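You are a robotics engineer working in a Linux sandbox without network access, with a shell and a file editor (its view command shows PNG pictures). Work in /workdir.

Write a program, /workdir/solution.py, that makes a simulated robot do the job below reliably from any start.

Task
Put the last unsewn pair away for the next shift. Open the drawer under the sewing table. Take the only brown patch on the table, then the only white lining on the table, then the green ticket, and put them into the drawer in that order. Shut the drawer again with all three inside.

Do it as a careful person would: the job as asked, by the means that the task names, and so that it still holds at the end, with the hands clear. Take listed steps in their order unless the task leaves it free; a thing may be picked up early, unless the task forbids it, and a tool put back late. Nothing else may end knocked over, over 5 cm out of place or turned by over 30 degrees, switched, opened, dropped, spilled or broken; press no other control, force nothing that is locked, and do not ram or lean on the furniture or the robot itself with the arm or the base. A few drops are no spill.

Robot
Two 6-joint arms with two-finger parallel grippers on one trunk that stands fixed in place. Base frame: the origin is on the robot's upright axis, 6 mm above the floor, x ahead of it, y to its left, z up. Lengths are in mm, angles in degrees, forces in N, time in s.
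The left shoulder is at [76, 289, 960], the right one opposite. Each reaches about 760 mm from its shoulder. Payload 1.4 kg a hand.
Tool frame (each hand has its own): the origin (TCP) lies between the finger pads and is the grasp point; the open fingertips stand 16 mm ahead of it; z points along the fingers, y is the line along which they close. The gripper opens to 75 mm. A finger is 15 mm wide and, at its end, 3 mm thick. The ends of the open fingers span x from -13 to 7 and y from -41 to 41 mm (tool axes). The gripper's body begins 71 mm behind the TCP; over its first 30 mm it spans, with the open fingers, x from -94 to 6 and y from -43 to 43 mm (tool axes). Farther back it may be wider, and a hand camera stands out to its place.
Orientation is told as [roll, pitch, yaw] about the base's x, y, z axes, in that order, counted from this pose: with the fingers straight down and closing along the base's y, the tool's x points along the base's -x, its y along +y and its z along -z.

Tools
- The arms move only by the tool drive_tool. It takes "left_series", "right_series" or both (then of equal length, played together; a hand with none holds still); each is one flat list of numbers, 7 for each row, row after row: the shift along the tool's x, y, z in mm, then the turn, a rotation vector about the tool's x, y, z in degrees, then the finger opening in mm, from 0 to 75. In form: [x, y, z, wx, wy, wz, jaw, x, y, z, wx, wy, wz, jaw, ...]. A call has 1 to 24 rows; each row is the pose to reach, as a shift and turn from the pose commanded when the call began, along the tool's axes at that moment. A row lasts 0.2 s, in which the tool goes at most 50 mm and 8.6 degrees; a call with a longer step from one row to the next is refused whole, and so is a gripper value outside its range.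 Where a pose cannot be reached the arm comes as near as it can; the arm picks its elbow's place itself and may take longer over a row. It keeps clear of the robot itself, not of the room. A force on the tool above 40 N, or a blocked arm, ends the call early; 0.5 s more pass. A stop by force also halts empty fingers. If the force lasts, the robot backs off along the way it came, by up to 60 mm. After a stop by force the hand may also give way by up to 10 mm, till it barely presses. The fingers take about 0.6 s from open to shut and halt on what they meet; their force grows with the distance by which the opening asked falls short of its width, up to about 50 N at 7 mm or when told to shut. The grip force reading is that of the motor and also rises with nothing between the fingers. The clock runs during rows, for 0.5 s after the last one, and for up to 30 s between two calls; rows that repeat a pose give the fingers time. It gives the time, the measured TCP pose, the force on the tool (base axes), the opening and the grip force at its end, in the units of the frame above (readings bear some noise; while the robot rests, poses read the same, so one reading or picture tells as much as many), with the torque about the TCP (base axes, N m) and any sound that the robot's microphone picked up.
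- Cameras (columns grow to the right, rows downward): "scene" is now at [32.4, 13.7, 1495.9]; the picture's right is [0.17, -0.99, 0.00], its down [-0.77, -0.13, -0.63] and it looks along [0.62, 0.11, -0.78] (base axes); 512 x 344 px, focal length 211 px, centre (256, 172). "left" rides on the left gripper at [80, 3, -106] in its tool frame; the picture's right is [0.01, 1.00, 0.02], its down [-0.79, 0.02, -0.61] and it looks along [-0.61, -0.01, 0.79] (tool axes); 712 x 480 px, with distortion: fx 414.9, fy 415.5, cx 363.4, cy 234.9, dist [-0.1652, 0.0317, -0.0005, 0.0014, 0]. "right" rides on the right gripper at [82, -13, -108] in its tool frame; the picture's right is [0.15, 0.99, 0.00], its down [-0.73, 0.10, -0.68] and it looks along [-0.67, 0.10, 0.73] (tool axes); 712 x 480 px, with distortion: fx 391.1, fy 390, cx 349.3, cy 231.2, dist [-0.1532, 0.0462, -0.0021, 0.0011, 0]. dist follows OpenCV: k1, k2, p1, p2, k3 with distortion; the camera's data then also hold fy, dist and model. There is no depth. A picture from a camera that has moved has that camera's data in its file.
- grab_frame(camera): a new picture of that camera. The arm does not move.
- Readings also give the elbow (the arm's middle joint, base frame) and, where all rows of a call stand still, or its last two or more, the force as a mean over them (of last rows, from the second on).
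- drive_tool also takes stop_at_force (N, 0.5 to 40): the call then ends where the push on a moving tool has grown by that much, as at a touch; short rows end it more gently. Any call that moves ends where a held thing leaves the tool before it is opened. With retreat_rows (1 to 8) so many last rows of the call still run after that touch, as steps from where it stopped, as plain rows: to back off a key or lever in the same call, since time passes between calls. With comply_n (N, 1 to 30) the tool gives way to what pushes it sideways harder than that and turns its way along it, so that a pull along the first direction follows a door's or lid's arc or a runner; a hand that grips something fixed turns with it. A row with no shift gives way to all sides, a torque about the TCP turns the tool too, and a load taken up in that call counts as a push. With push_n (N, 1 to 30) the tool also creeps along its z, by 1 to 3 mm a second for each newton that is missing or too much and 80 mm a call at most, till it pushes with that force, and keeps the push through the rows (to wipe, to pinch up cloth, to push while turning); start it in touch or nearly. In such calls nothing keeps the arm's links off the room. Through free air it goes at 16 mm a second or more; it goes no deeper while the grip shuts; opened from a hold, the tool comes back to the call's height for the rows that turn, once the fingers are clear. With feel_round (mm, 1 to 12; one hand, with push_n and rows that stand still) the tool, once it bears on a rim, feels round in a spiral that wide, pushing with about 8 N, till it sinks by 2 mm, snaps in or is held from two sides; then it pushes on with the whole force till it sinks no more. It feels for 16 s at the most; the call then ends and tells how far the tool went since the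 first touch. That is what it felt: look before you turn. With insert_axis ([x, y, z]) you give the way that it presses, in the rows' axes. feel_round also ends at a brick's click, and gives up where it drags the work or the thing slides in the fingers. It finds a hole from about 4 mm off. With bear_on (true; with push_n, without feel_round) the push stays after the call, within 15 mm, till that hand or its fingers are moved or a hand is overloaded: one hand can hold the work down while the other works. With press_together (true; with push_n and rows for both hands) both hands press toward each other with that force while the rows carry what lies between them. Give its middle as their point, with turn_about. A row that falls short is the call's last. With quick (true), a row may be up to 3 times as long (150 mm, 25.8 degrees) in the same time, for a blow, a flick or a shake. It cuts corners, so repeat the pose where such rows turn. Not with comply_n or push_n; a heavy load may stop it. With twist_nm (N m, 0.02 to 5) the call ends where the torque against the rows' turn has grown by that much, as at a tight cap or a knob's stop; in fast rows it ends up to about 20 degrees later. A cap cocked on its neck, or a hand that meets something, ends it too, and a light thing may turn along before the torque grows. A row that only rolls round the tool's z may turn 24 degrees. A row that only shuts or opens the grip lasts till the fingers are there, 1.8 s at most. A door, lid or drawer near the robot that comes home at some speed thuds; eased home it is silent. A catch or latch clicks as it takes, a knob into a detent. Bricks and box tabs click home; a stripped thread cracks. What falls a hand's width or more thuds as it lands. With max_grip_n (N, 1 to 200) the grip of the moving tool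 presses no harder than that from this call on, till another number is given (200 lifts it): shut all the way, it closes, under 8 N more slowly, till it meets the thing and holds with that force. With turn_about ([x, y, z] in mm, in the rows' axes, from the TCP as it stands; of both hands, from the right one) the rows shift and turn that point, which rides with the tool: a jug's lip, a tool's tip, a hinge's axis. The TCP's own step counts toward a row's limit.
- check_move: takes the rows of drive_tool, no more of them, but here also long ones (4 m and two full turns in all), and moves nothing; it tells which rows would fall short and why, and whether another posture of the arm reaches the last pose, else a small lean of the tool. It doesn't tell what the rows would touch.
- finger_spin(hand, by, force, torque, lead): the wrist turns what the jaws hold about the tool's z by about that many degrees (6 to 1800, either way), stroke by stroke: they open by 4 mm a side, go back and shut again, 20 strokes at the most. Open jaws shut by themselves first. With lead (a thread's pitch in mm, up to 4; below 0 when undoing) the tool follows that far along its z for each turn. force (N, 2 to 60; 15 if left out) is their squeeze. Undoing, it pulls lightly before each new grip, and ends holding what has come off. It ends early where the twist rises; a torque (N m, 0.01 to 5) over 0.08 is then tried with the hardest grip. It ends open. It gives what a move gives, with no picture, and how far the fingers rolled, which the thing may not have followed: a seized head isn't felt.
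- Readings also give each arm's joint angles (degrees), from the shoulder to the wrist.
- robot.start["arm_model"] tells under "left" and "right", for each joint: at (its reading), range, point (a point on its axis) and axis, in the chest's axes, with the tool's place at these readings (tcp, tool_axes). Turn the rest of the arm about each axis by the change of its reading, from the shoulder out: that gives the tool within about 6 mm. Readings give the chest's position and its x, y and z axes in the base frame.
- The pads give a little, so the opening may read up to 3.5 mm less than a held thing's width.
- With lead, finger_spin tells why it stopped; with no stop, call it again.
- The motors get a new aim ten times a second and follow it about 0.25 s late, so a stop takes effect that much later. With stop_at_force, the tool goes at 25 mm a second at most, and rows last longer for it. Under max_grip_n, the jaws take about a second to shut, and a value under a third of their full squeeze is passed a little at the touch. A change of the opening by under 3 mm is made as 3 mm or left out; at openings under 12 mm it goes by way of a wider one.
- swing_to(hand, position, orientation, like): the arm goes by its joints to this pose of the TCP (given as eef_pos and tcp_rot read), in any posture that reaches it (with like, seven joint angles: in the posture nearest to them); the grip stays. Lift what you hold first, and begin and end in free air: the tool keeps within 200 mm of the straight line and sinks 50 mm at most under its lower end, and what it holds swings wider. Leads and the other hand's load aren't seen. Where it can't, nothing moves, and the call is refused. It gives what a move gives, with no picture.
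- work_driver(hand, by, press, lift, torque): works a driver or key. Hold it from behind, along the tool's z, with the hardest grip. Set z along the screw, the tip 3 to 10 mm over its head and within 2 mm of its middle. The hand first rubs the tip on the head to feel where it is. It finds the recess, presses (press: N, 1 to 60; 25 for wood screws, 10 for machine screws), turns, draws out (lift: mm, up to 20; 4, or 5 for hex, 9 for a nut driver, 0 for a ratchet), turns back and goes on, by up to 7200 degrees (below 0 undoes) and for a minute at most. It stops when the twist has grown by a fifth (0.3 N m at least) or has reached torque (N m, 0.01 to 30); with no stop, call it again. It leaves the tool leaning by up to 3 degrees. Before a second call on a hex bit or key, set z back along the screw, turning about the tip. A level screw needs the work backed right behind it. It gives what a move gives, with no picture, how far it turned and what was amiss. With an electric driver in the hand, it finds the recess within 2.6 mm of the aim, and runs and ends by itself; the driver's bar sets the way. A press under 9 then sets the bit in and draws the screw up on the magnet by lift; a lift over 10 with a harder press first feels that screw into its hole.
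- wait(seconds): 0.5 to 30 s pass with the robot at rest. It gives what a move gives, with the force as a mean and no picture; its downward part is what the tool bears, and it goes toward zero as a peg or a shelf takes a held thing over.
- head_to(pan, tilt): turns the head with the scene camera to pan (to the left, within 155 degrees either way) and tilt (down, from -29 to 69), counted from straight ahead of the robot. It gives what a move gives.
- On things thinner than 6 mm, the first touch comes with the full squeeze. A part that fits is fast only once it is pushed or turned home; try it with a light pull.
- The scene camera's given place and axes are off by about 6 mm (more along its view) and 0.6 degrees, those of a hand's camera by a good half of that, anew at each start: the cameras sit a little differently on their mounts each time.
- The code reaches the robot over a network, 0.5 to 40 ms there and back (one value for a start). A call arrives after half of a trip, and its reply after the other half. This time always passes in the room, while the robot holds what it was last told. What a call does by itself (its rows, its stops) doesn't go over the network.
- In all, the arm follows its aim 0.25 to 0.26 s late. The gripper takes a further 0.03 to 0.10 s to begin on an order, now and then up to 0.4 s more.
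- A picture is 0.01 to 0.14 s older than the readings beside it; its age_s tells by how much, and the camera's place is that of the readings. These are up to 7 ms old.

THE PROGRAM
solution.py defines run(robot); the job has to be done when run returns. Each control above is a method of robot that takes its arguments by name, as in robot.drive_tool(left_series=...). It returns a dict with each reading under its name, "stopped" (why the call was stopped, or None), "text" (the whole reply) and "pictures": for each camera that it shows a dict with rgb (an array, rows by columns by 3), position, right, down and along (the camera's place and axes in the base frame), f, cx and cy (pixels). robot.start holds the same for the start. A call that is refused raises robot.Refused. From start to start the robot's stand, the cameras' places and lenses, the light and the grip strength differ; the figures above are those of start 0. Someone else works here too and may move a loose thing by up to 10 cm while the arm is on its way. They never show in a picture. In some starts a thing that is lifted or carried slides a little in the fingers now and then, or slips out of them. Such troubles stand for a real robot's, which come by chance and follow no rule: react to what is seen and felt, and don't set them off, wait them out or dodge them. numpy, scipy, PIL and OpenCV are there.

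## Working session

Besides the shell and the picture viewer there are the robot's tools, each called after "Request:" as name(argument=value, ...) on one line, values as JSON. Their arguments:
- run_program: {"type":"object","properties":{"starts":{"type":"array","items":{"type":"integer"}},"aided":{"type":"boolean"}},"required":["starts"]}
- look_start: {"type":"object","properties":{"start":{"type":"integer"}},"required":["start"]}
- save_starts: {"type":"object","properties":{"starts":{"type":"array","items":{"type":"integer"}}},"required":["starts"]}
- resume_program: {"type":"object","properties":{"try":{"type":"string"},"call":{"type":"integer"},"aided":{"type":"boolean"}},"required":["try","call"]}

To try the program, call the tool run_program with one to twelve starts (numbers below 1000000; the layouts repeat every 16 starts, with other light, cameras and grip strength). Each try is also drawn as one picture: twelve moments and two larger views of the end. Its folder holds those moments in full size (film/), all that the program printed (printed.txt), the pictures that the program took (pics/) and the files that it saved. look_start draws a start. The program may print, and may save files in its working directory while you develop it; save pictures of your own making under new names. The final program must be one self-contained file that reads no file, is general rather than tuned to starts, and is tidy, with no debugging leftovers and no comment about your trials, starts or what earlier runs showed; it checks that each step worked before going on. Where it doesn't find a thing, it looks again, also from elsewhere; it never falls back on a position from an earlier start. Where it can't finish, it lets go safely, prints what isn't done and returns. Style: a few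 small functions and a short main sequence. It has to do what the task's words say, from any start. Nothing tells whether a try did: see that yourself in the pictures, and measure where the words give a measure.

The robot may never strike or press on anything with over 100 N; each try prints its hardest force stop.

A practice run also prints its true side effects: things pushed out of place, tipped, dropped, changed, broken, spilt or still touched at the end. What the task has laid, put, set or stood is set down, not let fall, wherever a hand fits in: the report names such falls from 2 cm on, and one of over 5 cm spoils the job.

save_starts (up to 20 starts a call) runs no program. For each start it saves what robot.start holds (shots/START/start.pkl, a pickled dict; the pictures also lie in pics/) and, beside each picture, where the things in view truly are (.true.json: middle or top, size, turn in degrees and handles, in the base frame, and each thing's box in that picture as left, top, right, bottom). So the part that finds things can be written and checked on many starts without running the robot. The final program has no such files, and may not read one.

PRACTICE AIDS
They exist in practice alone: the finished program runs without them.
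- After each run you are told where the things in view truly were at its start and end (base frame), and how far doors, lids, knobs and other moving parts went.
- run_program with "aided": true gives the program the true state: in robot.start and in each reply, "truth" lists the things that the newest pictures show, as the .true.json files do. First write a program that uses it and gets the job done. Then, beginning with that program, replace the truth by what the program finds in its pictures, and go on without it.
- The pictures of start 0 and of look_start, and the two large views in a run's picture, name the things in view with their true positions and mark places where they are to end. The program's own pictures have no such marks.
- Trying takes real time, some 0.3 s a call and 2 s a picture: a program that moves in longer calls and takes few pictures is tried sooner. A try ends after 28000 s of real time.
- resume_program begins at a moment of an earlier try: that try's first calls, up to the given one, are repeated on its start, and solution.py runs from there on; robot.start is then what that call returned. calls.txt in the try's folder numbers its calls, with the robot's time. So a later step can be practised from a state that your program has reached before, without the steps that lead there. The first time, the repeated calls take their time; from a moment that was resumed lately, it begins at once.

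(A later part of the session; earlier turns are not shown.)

```bash
cd /workdir; sed -n 1,520p solution.py
```

```text
"""Put the brown patch, the white lining and the green ticket into the sewing table's drawer.

Each piece is slid part way over the table's front edge, taken by its faces and laid down.

Table frame (mm): the origin lies on the top's front edge above the drawer's middle;
u runs into the table, v along the edge to the left, w up.
"""
import re
from contextlib import suppress
from functools import partial
from itertools import product

import cv2
import numpy as np
from scipy import ndimage, optimize
from scipy.spatial.transform import Rotation

PATCH, LINING, TICKET = "brown patch", "white lining", "green ticket"
SIZES = {PATCH: (135, 165), LINING: (127, 157), TICKET: (52, 52)}  # roughly

# The furniture's build; where it stands is found by the cameras and by touch.
TOP = ((0, -945, -40), (825, 280, 0))
MACHINE = ((90, -900, 0), (320, -245, 315))
THREAD_STAND = ((300, -945, 0), (560, -600, 900))
USUAL_HEIGHT = 760
HANDLE = np.array([-14.5, 0.0, -82.0])  # middle of the bar when the drawer is shut
DRAWER_FLOOR = -108
PULL, OPEN_ENOUGH = 215, 165
OVERHANG = 20  # enough to grip, too little for cloth to droop or card to tip

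# The robot's build: the plate under its shoulders, and balls (x, y, z, radius) round a hand.
PLATE = ((-150, -420, 797), (160, 420, 880))
HAND = np.array([(-25, 12, -60, 20), (-25, -12, -60, 20), (-20, 24, -90, 22), (-20, -24, -90, 22),
                 (-68, 24, -90, 26), (-68, -24, -90, 26), (-44, 0, -125, 35), (-44, 0, -166, 38),
                 (30, 0, -120, 18), (88, 0, -116, 30)], float)
GRIPPER = np.array([-46, 0, -42, 80])  # the ball that the robot keeps off itself
FINGER = np.array([(x, y, 17) for x in (-12, 6) for y in (-2, 4)]
                  + [(x, y, z) for x in (-50, -8) for y in (-2, 36) for z in (-58, -75)], float)
CAMERA, SIGHT = np.array([81.0, 0, -107]), np.array([-0.39, 0, 0.92])  # its place and its view past the fingers
PARKED = {"left": (112, 10), "right": (-85, -18)}  # the swing and lean of an idle upper arm
TIP = np.array([-3.0, 0.0, 16.0])  # the fingertips' middle in the tool frame
FINGERS_DOWN = np.diag([-1.0, 1.0, -1.0])
FINGERS_AHEAD = np.array([[0.0, 0, 1], [0, 1, 0], [-1, 0, 0]])
UP = np.array([0.0, 0.0, 1.0])
ROWS = 18  # in one call, so that it turns by less than half a turn


class Trouble(Exception):
    """A step could not be done."""


# ---------------------------------------------------------------- geometry

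def turn(vector):
    return cv2.Rodrigues(np.radians(np.asarray(vector, float)))[0]


def turn_vector(matrix):
    return Rotation.from_matrix(matrix).as_rotvec(degrees=True)


def length(vector):
    return float(np.linalg.norm(vector))


def between(first, last, share):
    """The pose that lies a share of the straight way from one pose to another."""
    return first[0] + (last[0] - first[0]) * share, turn(turn_vector(last[1] @ first[1].T) * share) @ first[1]


def box_distance(points, box):
    excess = np.maximum(np.array(box[0]) - points, points - np.array(box[1]))
    return np.linalg.norm(np.maximum(excess, 0), axis=1) + np.minimum(excess.max(axis=1), 0)


class Table:
    """The table frame, and how far the drawer stands out."""

    def __init__(self, origin, axes, pulled=0.0):
        self.origin, self.axes, self.pulled = np.array(origin, float), axes, pulled

    def base(self, local):
        return self.origin + np.asarray(local, float) @ self.axes.T

    def local(self, base):
        return (np.asarray(base) - self.origin) @ self.axes

    def shifted(self, shift, rotation=(0, 0, 0)):
        return Table(self.base(shift), self.axes @ turn(rotation), self.pulled)

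    def pose(self, tip, dip, lean, roll, back=0.0):
        """A hand pose `back` short of `tip`: the fingers dip below u, lean toward v and roll."""
        axes = self.axes @ turn([0, dip, 0]) @ turn([0, 0, lean]) @ turn([roll, 0, 0]) @ FINGERS_AHEAD
        return self.base(tip) - back * axes[:, 2], axes

    def handle(self):
        return HANDLE - (self.pulled, 0, 0)

    def with_drawer(self, pulled):
        return Table(self.origin, self.axes, pulled)

    def distance(self, points):
        front, points = 18 - self.pulled, self.local(points)
        walls = [((front, -133, -112), (front + 5, 133, -50)),
                 ((front, 127, -112), (30, 133, -50)), ((front, -133, -112), (30, -127, -50))]
        return np.min([box_distance(points, box) for box in (TOP, MACHINE, THREAD_STAND, *walls)], axis=0)


# ---------------------------------------------------------------- arms

class Chain:
    """One arm's kinematics. A pose is the fingertips' place and the tool's axes.

    Angles count from the posture with the upper arm upright and all the rest pointing ahead.
    """

    def __init__(self, start, side):
        model = start["arm_model"][side]
        used = [i for i, (low, high) in enumerate(model["range"]) if high > low]
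        home = np.array([0, 0, 90, 0, 90, 0])
        points = np.vstack([np.array(model["point"])[used], model["tcp"]]) + start["chest position"]
        axes = np.array(model["axis"])[used]
        for i, angle in enumerate(home - np.array(model["at"])[used]):
            rotation = turn(axes[i] * angle)
            points[i + 1:] = points[i] + (points[i + 1:] - points[i]) @ rotation.T
            axes[i + 1:] = axes[i + 1:] @ rotation.T
        signs = np.sign(axes.sum(axis=1, keepdims=True))
        self.limits = np.sort((np.array(model["range"])[used] - home[:, None]) * signs)
        self.limits[2, 0], self.limits[4] = -54, (-78, 78)  # beyond, elbow and wrist are nearly singular
        points[4, 2] = points[5, 2]
        points[5] = points[4]
        points[6] += FINGERS_AHEAD @ TIP
        self.foot, self.links = points[0], np.diff(points, axis=0)

    def forward(self, angles):
        """The joints' places, ending with the fingertips, and the tool's axes."""
        places, rotation = [self.foot], np.eye(3)
        for axis, angle, link in zip(np.eye(3)[[2, 1, 1, 1, 2, 0]], angles, self.links):
            rotation = rotation @ turn(axis * angle)
            places.append(places[-1] + rotation @ link)
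        return np.array(places), rotation @ FINGERS_AHEAD

    def pose(self, angles):
        places, axes = self.forward(angles)
        return places[-1], axes

    def inverse(self, pose):
        """The angles for a pose, and how many degrees they keep from their ends."""
        rotation = pose[1] @ FINGERS_AHEAD.T
        wrist = pose[0] - rotation @ self.links[5] - self.foot
        swing = np.arctan2(wrist[1], wrist[0])
        m = turn([0, 0, -np.degrees(swing)]) @ rotation
        pitch = np.arctan2(-m[2, 0], m[0, 0])
        upper, fore, neck = np.linalg.norm(self.links[1:4], axis=1)
        out = np.hypot(*wrist[:2]) - neck * np.cos(pitch) - self.links[0, 0]
        up = wrist[2] + neck * np.sin(pitch) - self.links[0, 2]
        bend = np.arccos(np.clip((out ** 2 + up ** 2 - upper ** 2 - fore ** 2) / (2 * upper * fore), -1, 1))
        shoulder = np.arctan2(out, up) - np.arctan2(fore * np.sin(bend), upper + fore * np.cos(bend))
        elbow = bend - np.arctan2(self.links[2, 0], self.links[2, 2])
        angles = np.degrees([swing, shoulder, elbow, pitch - shoulder - elbow,
                             np.arcsin(np.clip(m[1, 0], -1, 1)), np.arctan2(-m[1, 2], m[1, 1])])
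        return angles, min(np.min(angles - self.limits[:, 0]), np.min(self.limits[:, 1] - angles))

    def clearance(self, table, angles, jaw):
        """How far the hand (but for its fingers) and the forearm keep from the furniture and the trunk."""
        places, axes = self.forward(angles)
        balls = np.vstack([GRIPPER, HAND])
        balls[1:3, 1] += (jaw / 2, -jaw / 2)
        middles = np.vstack([places[-1] + (balls[:, :3] - TIP) @ axes.T, np.linspace(places[2], places[3], 4)])
        radii = np.r_[balls[:, 3], 45, 35, 35, 50]
        return min(np.min(table.distance(middles[1:]) - radii[1:]), np.min(box_distance(middles, PLATE) - radii) - 4)

    def room(self, table, pose, jaw=0.0):
        """How easily a pose is taken: the least of its clearance and its joints' spare travel."""
        angles, spare = self.inverse(pose)
        return 3 * spare if spare < 0 else min(3 * spare, self.clearance(table, angles, jaw))

    def sweep(self, postures):
        """Closely spaced postures along straight joint moves through the given ones."""
        way = []
        for a, b in zip(postures, postures[1:]):
            fine = [self.pose(angles) for angles in np.linspace(a, b, 9)]
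            widest = max(max(length(q[0] - p[0]) / 36, length(turn_vector(p[1].T @ q[1])) / 7.5)
                         for p, q in zip(fine, fine[1:]))
            way += list(np.linspace(a, b, int(8 * widest) + 2)[1:])
        return way


class Arm:
    """Moves one hand. `aim` is the pose that it was last told to take, `offset` is where in the
    table frame it last found the top's front edge by its own readings."""

    def __init__(self, robot, side):
        self.robot, self.side = robot, side
        self.chain = Chain(robot.start, side)
        self.reading = robot.start
        self.aim, self.jaw, self.offset = self.pose(), self.width(), np.zeros(3)
        self.fingertips = 0.4, np.zeros(3)  # their clearest sighting so far

    def pose(self):
        angles = self.reading[self.side + "_tcp_rot"]
        axes = Rotation.from_euler("xyz", angles, degrees=True).as_matrix() @ FINGERS_DOWN
        return self.reading[self.side + "_eef_pos"] + axes @ TIP, axes

    def foot(self):
        """The corner with which the shut fingertips would stand on a level top."""
        place, axes = self.pose()
        return place - axes[:, :2] @ (np.clip(10 * axes[2, :2], -1, 1) * (7.5, 2))

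    def force(self):
        return np.array(self.reading[self.side + "_force"])

    def width(self):
        return float(np.clip(self.reading[self.side + "_gripper_width"], 0, 75))

    def holds(self):
        """Whether the shut fingers have a sheet between them."""
        return 0.5 < self.width() < 6

    def look(self):
        """A picture from the hand's camera, lined up with the fingertips, with a mask of what they hide."""
        picture = dict(self.robot.grab_frame(camera=self.side)["pictures"][self.side])
        place, axes = self.pose()
        sighting = find_fingertips(picture, (place, axes), self.width())
        self.fingertips = max(self.fingertips, sighting, key=lambda seen: seen[0])
        picture["position"] = picture["position"] - axes @ self.fingertips[1]
        finger = FINGER + (0, self.width() / 2, 0)
        hidden = np.zeros(picture["rgb"].shape[:2], np.uint8)
        for part in (finger, finger * (1, -1, 1)):
            corners = np.column_stack(project(picture, place + (part - TIP) @ axes.T))
            cv2.fillConvexPoly(hidden, cv2.convexHull(np.int32(corners)), 1)
        return dict(picture, hidden=hidden > 0)

    def series(self, poses):
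        place, axes = self.aim
        rows = [np.r_[(p - a @ TIP - place) @ axes + TIP, turn_vector(axes.T @ a), self.jaw] for p, a in poses]
        return {self.side + "_series": np.ravel(rows).tolist()}

    def follow(self, poses):
        """Drive through poses, one a row. False if the robot stopped on the way."""
        for first in range(0, len(poses), ROWS):
            part = poses[first:first + ROWS]
            self.reading = self.robot.drive_tool(**self.series(part))
            short = re.search(r"row (\d+): .*?short by ([\d.]+) mm and ([\d.]+) deg", self.reading["text"])
            if self.reading["stopped"]:
                self.aim = self.pose()
                return False
            if short:  # the call has ended part way through a row that is out of reach
                last, wanted = [self.aim, *part][int(short[1]) - 1:][:2]
                whole = length(wanted[0] - last[0]) + length(turn_vector(wanted[1] @ last[1].T))
                missing = float(short[2]) + float(short[3])
                self.aim = between(wanted, last, missing / max(whole, missing, 0.1))
                return False
            self.aim = part[-1]
        return True

    def line(self, pose, step=30.0):
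        """Go straight to a pose, `step` mm a row."""
        angle = length(turn_vector(pose[1] @ self.aim[1].T))
        count = int(max(length(pose[0] - self.aim[0]) / step, angle / min(7, step / 2))) + 1
        return self.follow([between(self.aim, pose, i / count) for i in range(1, count + 1)])

    def shift(self, by, step=30.0):
        return self.line((self.aim[0] + by, self.aim[1]), step)

    def reach(self, pose, step=30.0):
        """Go straight to a pose in free air and make up for what the soft joints leave."""
        arrived = self.line(pose, step)
        miss = pose[0] - self.pose()[0]
        return self.shift(miss) if arrived and 2.5 < length(miss) < 16 else arrived

    def touch(self, direction, most, step=30.0, firm=-np.inf):
        """Creep on in a direction till the hand is held up, pushing with `firm` N at least.
        False if it meets nothing."""
        start, gone, push = self.pose()[0], [0.0], [-self.force() @ direction]
        while 6 * len(gone) < most + 18:
            drift = self.pose()[0] - start - gone[-1] * direction
            if not self.shift(6 * direction - drift / 2, step):
                return bool(self.reading["stopped"])
            gone.append((self.pose()[0] - start) @ direction)
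            push.append(-self.force() @ direction)
            past_friction = gone[-1] > 5 or (self.aim[0] - self.pose()[0]) @ direction > 20
            stalled = past_friction and len(gone) > 2 and gone[-1] - gone[-3] < 3.5
            pressing = gone[-1] - gone[-2] < 2 and push[-1] > max(16, push[-2] + 4)
            if (stalled or pressing) and push[-1] > firm:
                return True
        return False

    def relax(self):
        """Stop pressing on what the hand touches."""
        self.line(self.pose(), 12)

    def grip(self, jaw):
        self.jaw = jaw
        self.follow([self.aim] * 2)

    def route(self, table, pose):
        """Poses along a short way to a pose that keeps well clear of everything."""
        def posture(end, shift):
            angles = self.chain.inverse((end[0] + shift, end[1]))[0]
            return np.clip(angles, *(self.chain.limits + (4, -4)).T)

        def exits(end):
            lifted, backed = posture(end, 70 * UP), posture(end, -50 * end[1][:, 2])
            return [[], [lifted], [posture(end, 150 * UP)], [lifted, raised(lifted[0])], [backed, raised(backed[0])]]

        def gap(angles):
            place, axes = self.chain.pose(angles)
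            tips = place + np.outer((-0.5, 0.5), axes[:, 1] * self.jaw)
            return min(table.distance(tips).min() - 8, self.chain.clearance(table, angles, self.jaw))

        here, there = self.chain.inverse(self.aim)[0], self.chain.inverse(pose)[0]
        ways = [self.chain.sweep([here, *a, *b[::-1], there]) for a, b in product(exits(self.aim), exits(pose))]
        offers = sorted(((way, np.array([gap(angles) for angles in way])) for way in ways),
                        key=lambda offer: np.sum(1 + np.maximum(50 - offer[1], 0) ** 3 / 1500))
        for way, gaps in offers:
            poses = [self.chain.pose(angles) for angles in way[:-1]] + [pose]
            if gaps.min() > min(12, gap(here) - 6, gap(there) - 6) and self.in_reach(poses[:ROWS]):
                return poses
        raise Trouble(f"the {self.side} arm has no clear way")

    def in_reach(self, poses):
        return "fall short" not in self.robot.check_move(**self.series(poses))["text"]

    def travel(self, table, pose):
        """Go to a pose through free air."""
        if length(self.aim[0] - self.pose()[0]) > 25:
            self.aim = self.pose()
        if not self.follow(self.route(table, pose)):
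            raise Trouble(f"the {self.side} arm was stopped on its way")


def raised(swing, lean=-18.0):
    """The posture that holds a hand high and near its shoulder."""
    return np.array([swing, lean, -30 - lean, 78, 0, 0])


class Cell:
    """The robot with its two arms, and what it knows of the table."""

    def __init__(self, robot):
        self.robot = robot
        self.arms = [Arm(robot, "left"), Arm(robot, "right")]
        self.table = Table((0, 0, -2000), np.eye(3))  # out of the way until it is found
        self.busy = None
        self.tried = []
        self.last_places = {}  # where each piece was last touched
        self.drawer_before = {}  # how the drawer looked before each piece's turn

    def look(self):
        """A picture from the head, with the hands out of the way."""
        self.use(None)
        return self.robot.grab_frame(camera="scene")["pictures"]["scene"]

    def park(self, arm):
        """Hold a hand high and to the side, out of the head's view of the work."""
        arm.travel(self.table, arm.chain.pose(raised(*PARKED[arm.side])))

    def use(self, arm):
        if self.busy not in (None, arm):
            self.park(self.busy)
        self.busy = arm

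    def choose(self, what, options, stages, cost):
        """The arm and option whose stages, each (table, pose, jaw), are reached best and cheapest.
        What has been tried before in the same step costs more."""
        def price(arm, option):
            repeats = sum(key == (what, arm) and length(np.subtract(option, old)) < 20 for key, old in self.tried)
            return cost(*option) + 3 * (arm is not self.busy) + 5 * repeats

        offers = sorted(((price(*offer), *offer) for offer in product(self.arms, options)), key=lambda o: o[0])
        best, best_score = None, -np.inf
        for expense, arm, option in offers:
            room, needed = 30.0, max(4, np.exp((best_score + expense) / 25))
            for stage in stages(*option):
                if room <= needed:
                    break
                room = min(room, arm.chain.room(*stage))
            if room > needed:
                best, best_score = (arm, option), 25 * np.log(room) - expense
        if best is None:
            raise Trouble(f"no hand can reach to {what}")
        self.tried.append(((what, best[0]), best[1]))
        return best


# ---------------------------------------------------------------- seeing

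def project(picture, points):
    """Pixel columns and rows of base-frame points."""
    offset = points - picture["position"]
    depth = np.maximum(offset @ picture["along"], 1e-3)
    x, y = offset @ picture["right"] / depth, offset @ picture["down"] / depth
    k1, k2, p1, p2, k3 = picture.get("dist", np.zeros(5))
    r2 = x * x + y * y
    gain = 1 + r2 * (k1 + r2 * (k2 + r2 * k3))
    column = picture["cx"] + picture["f"] * (x * gain + 2 * p1 * x * y + p2 * (r2 + 2 * x * x))
    row = picture["cy"] + picture.get("fy", picture["f"]) * (y * gain + p1 * (r2 + 2 * y * y) + 2 * p2 * x * y)
    return np.where(r2 < 4, column, -9), np.where(r2 < 4, row, -9)


def sample(picture, image, points):
    """What an image holds where the points show in it; NaN for points out of view."""
    column, row = project(picture, points)
    return ndimage.map_coordinates(image, [row, column], order=1, cval=np.nan)


def colours(picture, blur=0.7):
    return np.log(cv2.GaussianBlur(picture["rgb"].astype(np.float32), (0, 0), blur) + 8)


def brightness(picture, blur=0.7):
    """The logarithm of a picture's brightness; NaN where the gripper hides the view."""
    return np.where(picture.get("hidden", False), np.nan, colours(picture, blur).mean(axis=2))


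def grid(us, vs, ws=(0.0,)):
    return np.stack(np.meshgrid(us, vs, ws, indexing="ij"), axis=-1).squeeze()


def contrast(bright, dark, most):
    return np.clip(np.nan_to_num(bright - dark), -most, most) / most


def find_fingertips(picture, pose, opening):
    """How clearly a hand's camera sees its dark fingertips, and how far (tool axes) from where it should."""
    z = np.r_[16, 16, 16, np.arange(15, -24, -2)]
    rim = np.c_[1.5 + 0.19 * z, np.interp(z, (-24, -5, 15, 16), (17.6, 7.3, 2, 0.8)) + opening / 2, z]
    outward = np.where(z[:, None] == 16, (0, 0, 1.5), (0, 1, 0))
    across = np.arange(-11, 11.1, 0.5)
    errors = grid([0], across, across).reshape(-1, 3) @ np.linalg.svd([TIP - CAMERA])[2]
    sides = [errors[:, None] + np.vstack([side, side * (1, -1, 1)]) - TIP for side in (rim + outward, rim - outward)]
    score = contrast(*sample(picture, brightness(picture), pose[0] + sides @ pose[1].T), 1.5).mean(axis=1)
    return score.max(), errors[score.argmax()]


def find_table(picture):
    """The frame in which the top's bright rectangle fits best; None if too little of its rim shows."""
    image, step = brightness(picture, 1.0), 10
    (_, right, _), (depth, left, _) = TOP
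    us, vs = np.arange(100, 1700, step), np.arange(-1700, 1100, step)
    deep, wide = depth // step, (left - right) // step
    best = (0.0, None)
    for yaw in np.arange(-110, 111, 2.0):
        frame = Table((0, 0, USUAL_HEIGHT), turn([0, 0, yaw]))
        view = sample(picture, image, frame.base(grid(us, vs)))
        along = np.cumsum(contrast(np.roll(view, -1, 0), np.roll(view, 2, 0), 0.5), axis=1)
        across = np.cumsum(contrast(np.roll(view, 1, 1), np.roll(view, -2, 1), 0.5), axis=0)
        long_sides, short_sides = along[:, wide:] - along[:, :-wide], across[deep:] - across[:-deep]
        back = ndimage.maximum_filter1d(-long_sides, 11, axis=0)
        score = (long_sides[:-deep] + short_sides[:, wide:] + back[deep:] / 2) / (1.5 * wide + deep)
        i, j = np.unravel_index(score.argmax(), score.shape)
        if score[i, j] > best[0]:
            best = (score[i, j], frame.shifted((us[i], vs[j + wide] - left, 0)))
    if best[0] < 0.5:
        return None
    table = best[1]
    for _ in range(2):
        table = find_edge(picture, table, 0, 0.0) or table
    return table


def find_edge(picture, table, axis, v, covered=0.0):
    """The table frame, moved along u (axis 0) or w (axis 2) and turned onto the top's front edge
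    as it shows on both sides of v, where a stretch of it may be `covered`; or None."""
    image = brightness(picture)
    camera = table.local(picture["position"])
    offsets, slants, vs = np.arange(-40, 40.1, 1.0), np.arange(-12, 12.1, 0.25), np.arange(-270, 271, 6.0)
    vs = vs[(np.abs(vs) >= covered / 2) & (v + vs < TOP[1][1])]
    points = np.zeros((len(offsets), len(slants), len(vs), 3))
    points[..., 1] = v + vs
    points[..., axis] = offsets[:, None, None] + np.tan(np.radians(slants))[:, None] * vs
    pixel = np.linalg.norm(grid([0], v + vs) - camera, axis=1, keepdims=True) / picture["f"]
    inward = np.array([camera[2], 0, -camera[0]]) / length(camera[::2]) * np.maximum(1.5, pixel)

    def rise(line):
        inner, outer, beyond = (sample(picture, image, table.base(line + k * inward)) for k in (1, -1, -3))
        return np.tanh(np.nan_to_num(inner - np.fmax(outer, beyond)) / 0.18), np.nan_to_num(inner)

    steps, level = rise(points)
    lit = np.clip(1 + 0.8 * (level - np.nanpercentile(image, 95)), 0.15, 1)
    upper = score = (steps * lit).sum(axis=2) / 70 - (slants / 40) ** 2
    if camera[0] < -20:  # the face's lower edge shows too and tells the two edges apart
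        lower = rise(points + (0, 0, TOP[0][2]))[0].sum(axis=2) / 70
        score = upper + 0.5 * ndimage.maximum_filter(lower, (21, 17))
    i, j = np.unravel_index(score.argmax(), score.shape)
    if upper[i, j] < 0.06 + min(abs(offsets[i]), 16) / 400:
        return None
    across = np.eye(3)[axis]
    return table.shifted(across * offsets[i] + (0, v, 0), np.cross((0, slants[j], 0), across)).shifted((0, -v, 0))


def handle_shape():
    """Points along the middle of the handle's bow, from the bar's middle, and its direction there."""
    half = np.array([(22, 44.5), (17, 44.5), (12, 44.5), (8, 43.5), (4.5, 41.5), (2, 39), (0.5, 35.5),
                     (0, 30), (0, 22), (0, 14), (0, 5)])
    points = np.c_[np.vstack([half, half[::-1] * (1, -1)]), np.zeros(2 * len(half))]
    return points, np.gradient(points, axis=0)


def handle_profile(picture, image, table, places, offsets, tilt=(0, 0, 0)):
    """What an image holds beside the bow's middle line, for the handle at each of the places."""
    points, tangents = (part @ turn(tilt).T for part in handle_shape())
    sideways = np.cross(tangents, places.mean(axis=0) + points - table.local(picture["position"]))
    sideways /= np.linalg.norm(sideways, axis=1, keepdims=True)
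    return sample(picture, image, table.base(places[:, None] + points + np.multiply.outer(offsets, sideways)[:, None]))


def ridge(left, centre, right):
    return np.tanh(np.nan_to_num(centre - np.maximum(left, right)) / 0.4)


def find_pull(picture, table, within):
    """How far the drawer stands out and where its middle (v) is, by its handle in a head picture;
    None if that doesn't show."""
    shifts = grid(np.arange(-240, 8.0), np.arange(-within, within + 1, 2.0)).reshape(-1, 3)
    left, *centre, right = handle_profile(picture, brightness(picture, 0.4), table, HANDLE + shifts,
                                          (-8, -2.5, 0, 2.5, 8))
    surprise = np.tanh(np.linalg.norm(shifts + (table.pulled, 0, 0), axis=1) / 50) ** 2
    score = ridge(left, np.mean(centre, axis=0), right).mean(axis=1) - 0.2 * surprise
```

```bash
cd /workdir; sed -n 520,1030p solution.py
```

```text
    score = ridge(left, np.mean(centre, axis=0), right).mean(axis=1) - 0.2 * surprise
    u, v, _ = shifts[score.argmax()]
    return (-u, v) if score.max() > 0.3 else None


def find_handle(picture, table, within):
    """How far from its expected place a hand's camera sees the handle, or None.
    The bow is shiny: it counts where it is bright and where its rims show."""
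    image = brightness(picture, 1.5)
    sight = np.linalg.svd([table.handle() - table.local(picture["position"])])[2]  # along and across the view

    def match(offsets, tilt=np.zeros(3)):
        cut = handle_profile(picture, image, table, table.handle() + offsets, np.arange(-9, 10, 3), tilt)
        rims = np.tensordot((-1, 1, 0.3, 0.3, 1, -1), np.tanh(np.abs(np.diff(cut, axis=0)) / 0.15), 1)
        fits = np.nan_to_num(rims + ridge(cut[0], cut[2:5].mean(axis=0), cut[6]), nan=0.6) / 2
        thirds = np.array([third.mean(axis=1) for third in np.array_split(fits, 3, axis=1)])
        doubt = (offsets @ sight.T / within) ** 2 @ (0.4, 0.1, 0.1) + np.sum((tilt / 5) ** 2) * 0.01
        return thirds.mean(axis=0) + thirds.min(axis=0) - doubt

    across = np.arange(-within, within + 1, 2.0)
    offsets = grid(across[::3], across, across).reshape(-1, 3) @ sight
    starts = [np.r_[layer[match(layer).argmax()], 0, 0, 0] for layer in np.array_split(offsets, 5)]
    best = min((optimize.minimize(lambda x: -match(x[None, :3], x[3:])[0], x, method="Nelder-Mead", options=dict(
        initial_simplex=np.vstack([x, x + 3 * np.eye(6)]), maxfev=300)) for x in starts), key=lambda r: r.fun)
    return best.x[:3] if best.fun < -0.85 else None


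class Plan:
    """A picture laid flat on a level plane of the table frame. Colours are logarithms, counted
    from the top's own. A piece's outline is an array of places (u, v)."""

    CELL = 2.0

    def __init__(self, picture, table, level=0.0):
        places = grid(np.arange(-190, 380, self.CELL), np.arange(-360, 340, self.CELL), [level])
        rgb = np.array([sample(picture, image, table.base(places)) for image in cv2.split(colours(picture))])
        light = sample(picture, brightness(picture), table.base(places))
        top = np.median(rgb[:, light >= np.percentile(np.nan_to_num(light), 97) - 0.25], axis=1)
        red, green, blue = rgb = rgb - top[:, None, None]
        self.places, self.light = places[..., :2], light - top.mean()
        self.tint = 1.5 * (blue - self.light)
        self.masks = {
            PATCH: (red - blue > 0.22) & (green - blue > 0.04) & (red - green > 0.08) & (red > -1.5),
            LINING: (np.ptp(rgb, axis=0) < 0.2) & (self.light > -0.7),
            TICKET: (green - red > 0.25) & (green - blue > 0.08) & (green > -1.6)}

    def outline(self, piece, near=None):
        """Where a piece lies on the top, or None."""
        if piece == LINING:
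            return self.lining(near)
        mask = ndimage.binary_opening(self.masks[piece])
        labels, count = ndimage.label(ndimage.binary_dilation(mask, iterations=4))
        labels *= mask
        areas = np.bincount(labels[self.places[..., 0] > 0], minlength=count + 2)[1:] * self.CELL ** 2
        if areas.max() < 0.15 * np.prod(SIZES[piece]):
            return None
        return cv2.convexHull(self.places[labels == 1 + areas.argmax()].astype(np.float32))[:, 0].astype(float)

    def lining(self, near):
        """The lining is almost as pale as the top, so it is found by the faint steps round its shape.
        With `near`, it is known to lie there and any part of its rim will do."""
        def steps(field, faint):
            slopes = np.nan_to_num(np.gradient(cv2.GaussianBlur(field, (0, 0), 1.0)))
            slopes *= counted / np.sqrt(cv2.GaussianBlur((slopes ** 2).sum(axis=0), (0, 0), 3.0) + faint ** 2)
            return -np.gradient(slopes[0], axis=0) - np.gradient(slopes[1], axis=1)

        counted, allowed = ndimage.binary_erosion(self.masks[LINING], iterations=4), self.places[..., 0] > 0
        if near is not None:
            counted, allowed = counted | (self.places[..., 0] < 4), np.linalg.norm(self.places - near, axis=-1) < 55
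        layers = np.float32(np.dstack([steps(self.tint, 0.005), steps(self.light, 0.006), self.masks[LINING]]))

        def match(shape):
            rim = rounded_oblong(*shape)
            stamp = cv2.fillConvexPoly(np.zeros((121, 121), np.float32),
                                       np.int32(rim[:, ::-1] / self.CELL + 60.5), 1.0)
            tint, light, pale = np.moveaxis(cv2.filter2D(layers, -1, stamp, borderType=0), -1, 0)
            score = (1.5 * np.maximum(tint, 0) + 0.5 * np.abs(light)) * allowed * (pale > 0.55 * stamp.sum())
            if near is None:  # allow for the part of the rim that is hidden
                ring = stamp - cv2.erode(stamp, None)
                score /= np.maximum(cv2.filter2D(np.float32(counted), -1, ring / ring.sum(), borderType=0), 0.3) ** 0.6
            best = np.unravel_index(score.argmax(), score.shape)
            return score[best] * self.CELL / cv2.arcLength(np.float32(rim), True), shape, rim + self.places[best]

        def best_of(shapes):
            return max(map(match, shapes), key=lambda fit: fit[0])

        size = np.array(SIZES[LINING])
        fit = best_of(np.r_[size * scale, angle] for scale in (0.92, 0.99, 1.06, 1.13) for angle in range(0, 180, 15))
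        for change in np.vstack([np.diag([6, 6, 4]), np.diag([3, 3, 2])]):
            fit = best_of(fit[1] + change * k for k in range(-2, 3))
        return fit[2] if fit[0] > (1.2 if near is None else 0.1) else None

    def in_drawer(self, piece, before):
        """Whether a piece shows in the drawer. The lining is told from the floor by what it brightens."""
        mask = self.masks[piece] & (self.places[..., 0] < 10) & (np.abs(self.places[..., 1]) < 125)
        if piece == LINING:
            mask &= self.light > before.light + 0.35
        return ndimage.binary_opening(mask, iterations=4).sum() * self.CELL ** 2 > 0.25 * np.prod(SIZES[piece])

    def crossing(self, piece):
        """The middle (v) of where a coloured piece crosses the top's front edge, or None."""
        cells = self.places[self.masks[piece] & (np.abs(self.places[..., 0] + 8) < 7)]
        return np.median(cells[:, 1]) if len(cells) > 12 else None


def rounded_oblong(depth, width, angle):
    round_about = np.linspace(0, 2 * np.pi, 64, endpoint=False)
    circle = np.c_[np.cos(round_about), np.sin(round_about)]
    rim = circle / np.sum(circle ** 4, axis=1, keepdims=True) ** 0.25 * (depth / 2, width / 2)
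    return rim @ turn([0, 0, angle])[:2, :2].T


def middle(outline):
    return (outline.min(axis=0) + outline.max(axis=0)) / 2


# ---------------------------------------------------------------- the drawer

def survey(cell):
    """Find the table and its drawer, with both hands out of the way."""
    for arm in cell.arms:
        swing = arm.chain.inverse(arm.aim)[0][0]
        arm.travel(cell.table, arm.chain.pose(raised(swing)))
        cell.park(arm)
    for pan in (5, 45, -25, 80, -60):
        cell.robot.head_to(pan=pan, tilt=50)
        rough = find_table(cell.look())
        if rough is None:
            continue
        x, y, _ = rough.base((100, 0, 0))
        cell.robot.head_to(pan=float(np.degrees(np.arctan2(y, x))), tilt=50)
        picture = cell.look()
        table = find_table(picture)
        handle = table and find_pull(picture, table, 80)
        if handle is not None:
            cell.table = table.shifted((0, handle[1], 0)).with_drawer(handle[0])
            return
    raise Trouble("the table and its drawer were not found")


def watch_drawer(cell):
    """A picture from the head; the drawer's place is taken from it."""
    picture = cell.look()
    handle = find_pull(picture, cell.table, 10)
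    if handle is not None:
        cell.table.pulled = handle[0]
    return picture


def handle_view(table, dip, lean, roll):
    """A pose before the handle from which the hand's camera sees all of it."""
    place, axes = table.pose(table.handle(), dip + table.pulled / 20, lean, roll, 65)
    return place + 18 * axes[:, 0], axes


def plan_drawer(cell, goals):
    table = cell.table

    def stages(goal, first, last, lean, roll):
        end = table.with_drawer(goal)
        yield end, table.pose(end.handle(), last, lean, roll, 35), 30
        yield table, handle_view(table, first, lean, roll), 46
        for pulled, dip in np.linspace((table.pulled, first), (goal, last), 4):
            drawer = table.with_drawer(pulled)
            yield drawer.shifted((12, 0, 0)), table.pose(drawer.handle(), dip, lean, roll, -14), 24

    def cost(goal, first, last, lean, roll):
        steep = sum(0.3 * abs(dip - 42) if pulled < 80 else 0.1 * abs(dip - 55)
                    for pulled, dip in ((table.pulled, first), (goal, last)))
        return steep + 0.15 * abs(lean) + 0.4 * abs(goals[0] - goal)

    dips = (35, 42, 50, 60, 70, 80)
    return cell.choose("the drawer's handle", product(goals, dips, dips, range(-30, 31, 15), (90, -90)), stages, cost)


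def grip_handle(cell, arm, stance):
    """Close the fingers on the handle's bar. Gives the table as this hand finds it, or None."""
    table, arm.jaw = cell.table, 46
    arm.travel(table, handle_view(table, *stance))
    offset = find_handle(arm.look(), table, 40)
    if offset is None:
        return None
    table, arm.jaw = table.shifted(offset), 34
    arm.reach(table.pose(table.handle(), *stance, 28))
    offset = find_handle(arm.look(), table, 20)
    table = table if offset is None else table.shifted(offset)
    for _ in range(2):
        arm.reach(table.pose(table.handle(), *stance, -14), 12)
        arm.grip(0)
        if arm.width() > 6:
            break
        arm.grip(30)
        table = table.shifted(9 * arm.aim[1][:, 2] @ table.axes)
    return table


def draw(cell, arm, table, goal, stance):
    """Move the gripped handle along the runners; a goal of 0 eases the drawer home."""
    inward, along, _ = table.axes.T
    stop, sense = (goal, -1) if goal else (min(18, table.pulled), 1)
    end = table.pose(table.with_drawer(stop).handle(), *stance, -14)
    moving = arm.line(end, 12)
    for _ in range(6):
        place, axes = arm.pose()
        left, sag = sense * (end[0] - place) @ inward, turn_vector(end[1] @ axes.T) @ along
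        if not moving or left < 5:
            break
        moving = arm.line((arm.aim[0] + inward * sense * min(left, 25),
                           turn(along * sag * min(1, 25 / left)) @ arm.aim[1]), 8)
    cell.table.pulled = goal + sense * left
    arrived = left < 25 and (goal > 0 or arm.touch(inward, 70, 0.8, firm=17)) and arm.width() > 6
    arm.relax()
    return arrived


def move_drawer(cell, goals):
    """Take the drawer by its handle to one of the goals and let go. False if it didn't get there."""
    arm, (goal, first, last, lean, roll) = plan_drawer(cell, goals)
    cell.use(arm)
    table = grip_handle(cell, arm, (first, lean, roll))
    if table is None:
        return False
    arrived = 6 < arm.width() < 14 and draw(cell, arm, table, goal, (last, lean, roll))
    arm.grip(30)
    arm.shift(-50 * arm.aim[1][:, 2], 15)
    return arrived


def open_drawer(cell):
    for _ in range(4):
        move_drawer(cell, (PULL, PULL - 15, PULL - 30))
        watch_drawer(cell)
        if cell.table.pulled > OPEN_ENOUGH:
            return
    raise Trouble("the drawer did not open")


def shut_drawer(cell):
    for _ in range(4):
        home = move_drawer(cell, (0,))
        watch_drawer(cell)
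        if home and cell.table.pulled < 7:
            return
    raise Trouble("the drawer did not shut")


# ---------------------------------------------------------------- the pieces

def plan_slide(cell, places):
    """An arm and a stance for shut fingertips at these places, with a good view of the front edge."""
    table = cell.table

    def stages(*stance):
        return ((table, table.pose(place, *stance), 0) for place in places)

    def cost(dip, lean, roll):
        axes = table.axes.T @ table.pose((0, 0, 0), dip, lean, roll)[1]
        askew = np.degrees(np.arctan2(abs(axes[0, 1]), abs(axes[1, 1])))
        camera_height = axes[2] @ (CAMERA - TIP)
        faces_end = (axes[1] @ (TIP - CAMERA) > 0) * max(1, places[0][1] / 12)
        return 0.2 * np.hypot(dip - 75, lean) + 0.15 * abs(askew - 45) + 0.3 * max(0, 80 - camera_height) + faces_end

    stances = product(range(35, 106, 10), range(-45, 46, 15), (-65, -50, -35, -15, 15, 35, 50, 65))
    return cell.choose("the piece", stances, stages, cost)


def plan_take(cell, what, piece, spots, wanted):
    """An arm, a spot (v) on the edge and the stances to take a piece there and lay it down."""
    table = cell.table.with_drawer(cell.table.pulled + 20)  # the hand may come near the drawer's front
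    ends = (-70,) if piece == TICKET else (-115, -100, -85)

    def stages(v, dip, lean, roll, end, steep):
        down = np.array([end, -15, DRAWER_FLOOR + 24])
        yield table, table.pose((-55, v, 0), dip, lean, roll), 56
        for farther in (table.shifted((12, -18, 0)), table.shifted((12, 18, 0))):
            yield farther, farther.pose((5, v, 0), dip, lean, roll), 56
        yield table, table.pose(down + (-25, 0, 10), steep + 10, lean, roll), 36
        yield table, table.pose((end + 15, -15, 10), steep + 10, lean, roll), 36
        yield table, table.pose(down, steep, lean, roll), 36
        yield table, table.pose((-55, v, 50), dip, lean, roll), 56
        yield table, table.pose((-55, -15, 0), dip + 10, lean, roll), 0

    def cost(v, dip, lean, roll, end, steep):
        toward_others = 0 if piece == TICKET else abs(v - np.median((0, v, wanted)))
        way = 0.1 * abs(v - wanted) + 0.5 * toward_others + 0.15 * (end - ends[0])
        edge_hidden = piece == LINING and roll < 0
        return way + 0.5 * dip + 0.2 * abs(lean) + 0.1 * steep + 4 * edge_hidden

    options = product(spots, (12, 18, 24, 30), range(-30, 31, 15), (-90, 90), ends, (50, 60, 70))
    return cell.choose(what, options, stages, cost)


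def look_down(cell, piece, place):
    """A picture of a place on the top from a hand held over it."""
    def view(*stance):
        spot, axes = cell.table.pose((*place, 0), *stance)
        return spot - axes @ (CAMERA + 340 * SIGHT - TIP), axes

    def slant(*stance):
        return 40 * (1 + view(*stance)[1][2] @ SIGHT)

    stances = product(range(45, 126, 10), (-30, 0, 30), range(-90, 91, 45))
    arm, stance = cell.choose(f"look for the {piece}", stances, lambda *s: [(cell.table, view(*s), 0)], slant)
    cell.use(arm)
    arm.jaw = 0
    arm.travel(cell.table, view(*stance))
    return Plan(arm.look(), cell.table.shifted(arm.offset))


def locate(cell, piece, picture):
    """The outline of a piece on the top: in a head picture if given, else as the hands see it from nearby."""
    outline = picture and Plan(picture, cell.table).outline(piece)
    places = list(product((80, 190), (160, 20, -120)))
    for place in [cell.last_places[piece], *places] if piece in cell.last_places else places:
        if outline is None:
            with suppress(Trouble):
                outline = look_down(cell, piece, place).outline(piece)
    if outline is None:
        raise Trouble(f"the {piece} was not found")
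    return outline


def press_on(cell, piece, place, spot):
    """Set shut fingertips just behind a piece's middle, following it if it is moved. Gives the arm, or None."""
    for _ in range(4):
        ends = (place, (SIZES[piece][0] / 2 - 15, spot))
        arm, stance = plan_slide(cell, [(*end, height) for end in ends for height in (0, 65)])
        cell.use(arm)
        table, arm.jaw = cell.table.shifted(arm.offset), 0
        arm.travel(table, table.pose((*place, 65), *stance))
        outline = Plan(arm.look(), table).outline(piece)
        if outline is None:
            return None
        seen = middle(outline)
        if length(seen - place) < 20 + SIZES[piece][0] / 5:
            break
        place = seen
    above = table.pose((*(place + seen) / 2 + (5, 0), 32), *stance)
    arm.line(above, 12)
    arm.shift((above[0] - arm.foot()) * (1, 1, 0) - 4 * UP)
    if not arm.touch(-UP, 75):
        arm.shift(UP * 100)
        return None
    arm.offset[2] = cell.table.local(arm.foot())[2]
    return arm


def see_overhang(arm, table, piece):
    """The frame of the edge as a hand over the top sees it, and the piece's outline in it or None."""
    picture = arm.look()
    outline = Plan(picture, table).outline(piece, table.local(arm.pose()[0])[:2])
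    if outline is None:
        return table, None
    edge = find_edge(picture, table, 0, middle(outline)[1], 145 if piece == LINING else 0) or table
    return edge, edge.local(table.base(outline @ np.eye(2, 3)))[:, :2]


def slide_to_edge(cell, piece, outline, harder):
    """Slide a piece till it juts out over the drawer. Gives its middle there (v), or None."""
    spot = plan_take(cell, "the table's edge", piece, range(-85, 101, 15), middle(outline)[1])[1][0]
    arm = press_on(cell, piece, middle(outline), spot)
    if arm is None:
        return None
    table = cell.table.shifted(arm.offset)
    farthest = table.local(arm.pose()[0])[0] - outline[:, 0].min() - OVERHANG - 22
    arm.shift(UP * (arm.pose()[0] - arm.aim[0] - 14 - harder))
    for _ in range(24):
        table, outline = see_overhang(arm, table.shifted(UP * table.local(arm.foot())), piece)
        tips = cell.last_places[piece] = table.local(arm.foot())[:2]
        if outline is None or cv2.pointPolygonTest(np.float32(outline), tuple(tips), True) < -15:
            break
        aside = spot - tips[1] if abs(spot - tips[1]) > 12 else 0
        jut, enough = -outline[:, 0].min(), min(OVERHANG, np.ptp(outline[:, 0]) / 2 - 13)
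        wanted = np.clip(jut, enough - 8, enough) if aside else enough
        outward = min(wanted - jut, tips[0] - 12, cell.table.local(arm.pose()[0])[0] - farthest)
        if not aside and -0.45 * enough < outward < 2.5:
            break
        most = max(20, tips[0] - 110)
        step = (np.clip(-outward, -most, most), np.clip(aside, -45, 45) if outward < 12 else 0, 0)
        if not arm.shift(cell.table.axes @ step, 8):
            break
    arm.relax()
    arm.shift(cell.table.axes @ (3, 0, 40), 10)
    table, outline = see_overhang(arm, table, piece)
    arm.offset[0] = np.clip(cell.table.local(table.base((0, spot, 0)))[0], -25, 25)
    return middle(outline)[1] if outline is not None and 10 < -outline[:, 0].min() < 34 else None


def sight_rim(picture, table, piece, v):
    """The table frame at the height at which a hand before the top sees its edge, and where (v)
    the piece juts out in it; None if either doesn't show."""
    edge = find_edge(picture, table, 2, v, 125 if piece == LINING else 0)
    if edge is None:
        return None
    table = table.shifted(UP * table.local(edge.base((0, v, 0))))
    v = v if piece == LINING else Plan(picture, table).crossing(piece)
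    return None if v is None else (table, v)


def take(arm, table, piece, v, stance):
    """Grip the part that juts out by its faces. Gives the table as this hand finds it, or None."""
    dip, arm.jaw = stance[0], 0
    arm.travel(table, table.pose((-55, v, 50), *stance))
    arm.look()  # shut fingertips line the camera up best
    arm.grip(56)
    for height in (dip + 6, 28):  # at these the edge shows between the fingers
        arm.reach(table.pose((-58, v, height), *stance), 15)
        picture = arm.look()
        rim = sight_rim(picture, table, piece, v)
        table, v = rim or (table, v)
    if rim is None:
        return None
    arm.reach(table.pose((-26, v, 3), *stance), 15)
    if not arm.touch(table.axes[:, 0], 60):  # the lower fingertip meets the top's front face
        return None
    face = table.local(arm.pose()[0])[0] - arm.jaw / 2 * np.sin(np.radians(dip))
    rim = sight_rim(picture, table.shifted((face, 0, 0)), piece, v)
    if rim is None:
        return None
    table, v = rim
    arm.reach(table.pose((-2, v, 9), *stance), 8)
    arm.grip(0)
    return table if arm.holds() else None


def back_off(arm, table):
    """Leave the top's edge with an empty hand."""
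    arm.grip(56)
    arm.shift(table.axes[:, 0] * np.clip(-55 - table.local(arm.aim[0])[0], -80, 0), 12)
    arm.shift(UP * (50 - table.local(arm.aim[0])[2]), 15)


def lay(arm, table, v, stance, end, steep):
    """Draw the held piece off the top and down onto the drawer's floor, and let go of it there."""
    dip, lean, roll = stance
    down = np.array([end, v, DRAWER_FLOOR + 24])
    way = [table.pose((-25, table.local(arm.aim[0])[1], 14), *stance),
           table.pose((-55, v, 2), dip + 10, lean, roll), table.pose(down, steep, lean, roll)]
    for pose in way:
        if not arm.line(pose, 10) and not (arm.holds() and arm.line(pose, 10)):
            break
    else:
        arm.reach(way[-1])
        arm.grip(36)
        arm.line(table.pose(down + (-25, 0, 10), steep + 10, lean, roll), 6)
    arm.line((table.base((end + 15, v, 10)), arm.aim[1]), 15)


def put_away(cell, piece):
    """Bring a piece from the top into the drawer, until the head camera sees it lie there."""
    for attempt in range(6):
        picture = watch_drawer(cell)
        drawer = Plan(picture, cell.table, DRAWER_FLOOR + 8)
        if drawer.in_drawer(piece, cell.drawer_before.setdefault(piece, drawer)):
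            return
        if cell.table.pulled < OPEN_ENOUGH:
            open_drawer(cell)
            continue
        outline = locate(cell, piece, None if attempt % 3 == 2 else picture)
        v = slide_to_edge(cell, piece, outline, min(3 * attempt, 9))
        if v is None:
            continue
        arm, (_, *stance, end, steep) = plan_take(cell, f"the {piece}'s rim", piece, [v], v)
        cell.use(arm)
        table = take(arm, cell.table.shifted(arm.offset), piece, v, stance)
        if table:
            off_middle = table.local(arm.aim[0])[1] - v
            lay(arm, table, np.clip(-20, off_middle - 20, off_middle + 20), stance, end, steep)
        else:
            back_off(arm, cell.table)
    raise Trouble(f"the {piece} could not be brought into the drawer")


def let_go(cell):
    """Open the working hand and take it away from the work."""
    arm = cell.busy
    if arm and cell.table.local(arm.pose()[0])[2] < 30:
        arm.relax()
        arm.grip(30)
        arm.shift(-50 * arm.aim[1][:, 2], 15)
    cell.use(None)


def carry_out(cell, name, step):
    """Do a step, beginning it afresh after trouble. False if it can't be done."""
    cell.tried.clear()
    for _ in range(3):
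        try:
            step(cell)
            return True
        except (Trouble, cell.robot.Refused) as reason:
            print(f"Could not {name}: {reason}.")
            with suppress(Trouble, cell.robot.Refused):
                let_go(cell)
    return False


def run(robot):
    cell = Cell(robot)
    steps = [("find the table", survey), ("open the drawer", open_drawer),
             *((f"put the {piece} in", partial(put_away, piece=piece)) for piece in (PATCH, LINING, TICKET)),
             ("shut the drawer", shut_drawer)]
    for done, (name, step) in enumerate(steps):
        if not carry_out(cell, name, step):
            print(f"Not done: {', '.join(name for name, _ in steps[done:])}.")
            return
    print("The patch, the lining and the ticket lie in the shut drawer.")
```

```bash
cd /workdir; python3 - <<'E'
import cv2,numpy as np
def row(run,names):
    out=[]
    for n in names:
        im=cv2.resize(cv2.imread(f'runs/023_start{run}/pics/{n}.png'),(356,240),interpolation=cv2.INTER_AREA)
        cv2.putText(im,f'{run} {n}',(4,16),0,.5,(0,200,255),1); out.append(im)
    return np.hstack(out)
cv2.imwrite('dev/o2.png',np.vstack([row(631,['020_right','024_right','040_right','044_right']),row(638,['144_left','149_left','152_left','171_scene'])]))
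E
cp solution.py dev/final_023.py
cat > solution.py <<'E'
def run(robot):
    s = robot.start
    print(s["stopped"], "|", s["text"][:300].replace("\n", " / "))
    for k in ("right_eef_pos", "right_force", "right_gripper_width", "left_eef_pos", "left_force", "left_gripper_width"):
        print(k, s[k])
E
awk '$1>=108 && $1<=150 {printf "%s:%s:%s ", $1,$2,substr($4,1,5)}' runs/023_start638/calls.txt
```

```text
108:157.0:drive 109:157.7:drive 110:157.7:grab_ 111:161.7:drive 112:161.7:grab_ 113:165.2:drive 114:165.2:grab_ 115:168.7:drive 116:170.2:drive 117:170.2:grab_ 118:174.0:check 119:178.1:drive 120:180.5:drive 121:180.5:grab_ 122:181.9:drive 123:182.6:drive 124:183.3:drive 125:183.4:grab_ 126:184.8:drive 127:185.6:drive 128:185.6:grab_ 129:187.3:drive 130:188.0:drive 131:188.8:drive 132:189.5:drive 133:190.2:drive 134:191.0:drive 135:193.0:drive 136:193.7:drive 137:195.1:drive 138:196.4:drive 139:197.5:drive 140:198.4:drive 141:199.7:check 142:203.8:drive 143:208.0:drive 144:209.9:drive 145:210.0:grab_ 146:213.2:check 147:217.3:drive 148:219.4:drive 149:219.4:grab_ 150:224.8:check 
```

View /workdir/dev/o2.png

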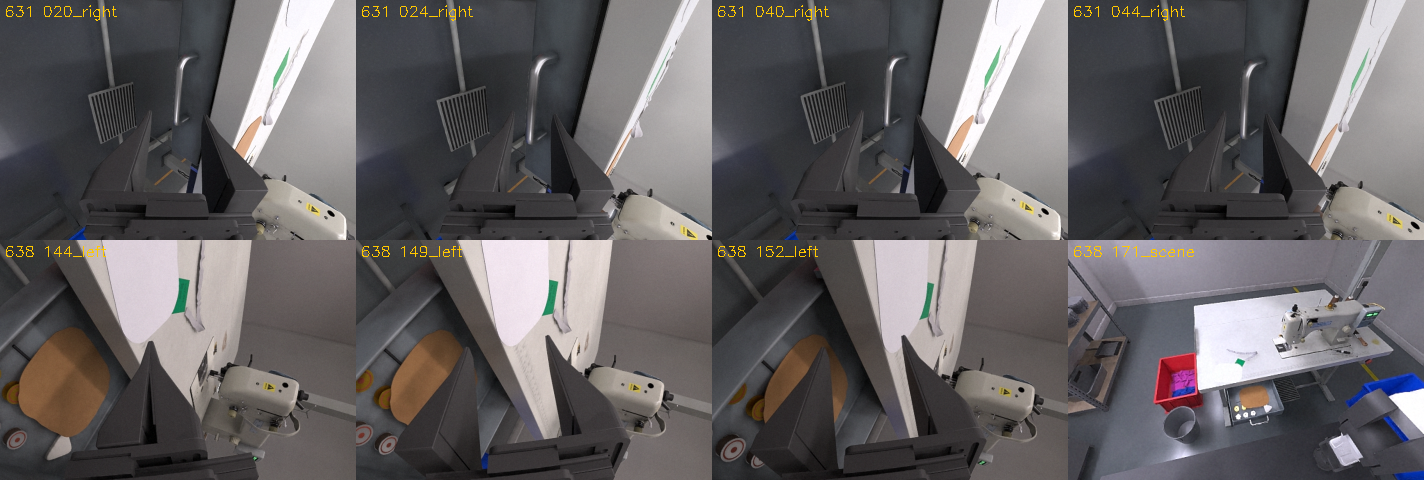

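Request:
resume_program(try="023_start631", call=23)

```text
start 631: the program ran to its end; ended at 40 s after 0 calls; force stops 1, the hardest at 40 N; side effects: table drawer is still touched; picture: runs/024_start631/film.png
truly, at the start (base frame, mm): table drawer middle [708.0, -6.0, 673.0], slid to 0.0 (shut 0.0, open 230.0); brown patch middle [728.0, -158.0, 770.0], its own corners [[643.0, -134.0, 770.0], [720.0, -245.0, 770.0], [812.0, -181.0, 770.0], [735.0, -70.0, 770.0]], 100% lying open; white lining middle [524.0, 49.0, 769.0], its own corners [[440.0, 60.0, 769.0], [529.0, -37.0, 769.0], [608.0, 46.0, 769.0], [519.0, 134.0, 769.0]], 100% lying open; green bundle ticket middle [660.0, -10.0, 769.0], its own corners [[632.0, 12.0, 769.0], [637.0, -39.0, 769.0], [688.0, -32.0, 769.0], [683.0, 20.0, 769.0]], 100% lying open
truly, at the end (base frame, mm): table drawer middle [708.0, -6.0, 673.0], slid to -0.0 (shut 0.0, open 230.0); brown patch middle [728.0, -158.0, 770.0], its own corners [[643.0, -134.0, 770.0], [720.0, -245.0, 770.0], [812.0, -181.0, 770.0], [735.0, -70.0, 770.0]], 100% lying open; white lining middle [524.0, 49.0, 769.0], its own corners [[440.0, 60.0, 769.0], [529.0, -37.0, 769.0], [608.0, 46.0, 769.0], [519.0, 134.0, 769.0]], 100% lying open; green bundle ticket middle [660.0, -10.0, 769.0], its own corners [[632.0, 12.0, 769.0], [637.0, -39.0, 769.0], [688.0, -32.0, 769.0], [683.0, 20.0, 769.0]], 100% lying open; grey tie strip middle [732.0, 2.0, 771.0], its own corners [[687.0, -36.0, 770.0], [699.0, 117.0, 770.0], [713.0, 118.0, 770.0], [692.0, -23.0, 770.0]], 100% lying open; bobbin slide plate middle [901.0, -166.0, 770.0], slid to 0.0 (shut 0.0, open 50.0); presser foot middle [938.0, -186.0, 810.0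], slid to 12.0 (shut 0.0, open 12.0); needle bar middle [929.0, -195.0, 845.0], slid to 0.0 (shut -1.0, open 32.0); foot lifter lever middle [990.0, -143.0, 884.0], turned to 80.0 degrees (shut 0.0, open 80.0)
truly, parts that move: table drawer slides from 0 (shut) to 230 (open) mm: 0 at the start, 0 to 0 on the way, -0 at the end; bobbin slide plate slides from 0 (shut) to 50 (open) mm: 0 at the start, 0 to 0 on the way, 0 at the end; presser foot slides from 0 (shut) to 12 (open) mm: 12 at the start, 12 to 12 on the way, 12 at the end; needle bar slides from -1 (shut) to 32 (open) mm: 0 at the start, 0 to 0 on the way, 0 at the end; foot lifter lever turns from 0 (shut) to 80 (open) degrees: 80 at the start, 80 to 80 on the way, 80 at the end
stopped in row 1 (right hand): the force on the tool passed its limit at 40 N (the readings are from after the stop); the commanded pose is now the measured one | clock: 40.3 / left_eef_pos: [-80.4, 648.7, 1183.9] / left_tcp_rot: [-0.1, -41.2, 111.7] / left_force: [1.0, -0.4, -0.7] / left_mean force: [-2.27, 3.23, 4.57] / left_torque: [0.03, 0.02, 0.02] / left_gripper_width: 75.1 / left_finger_force: 0.0 / left_joint angles: [-112.0, 10.6, 0.0, 49.4, 78.8, 89.7, -0.2] / left_e
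right_eef_pos [593.1, -127.8, 680.4]
right_force [-0.9, 0.0, 0.5]
right_gripper_width 16.7
left_eef_pos [-80.4, 648.7, 1183.9]
left_force [1.0, -0.4, -0.7]
left_gripper_width 75.1
```

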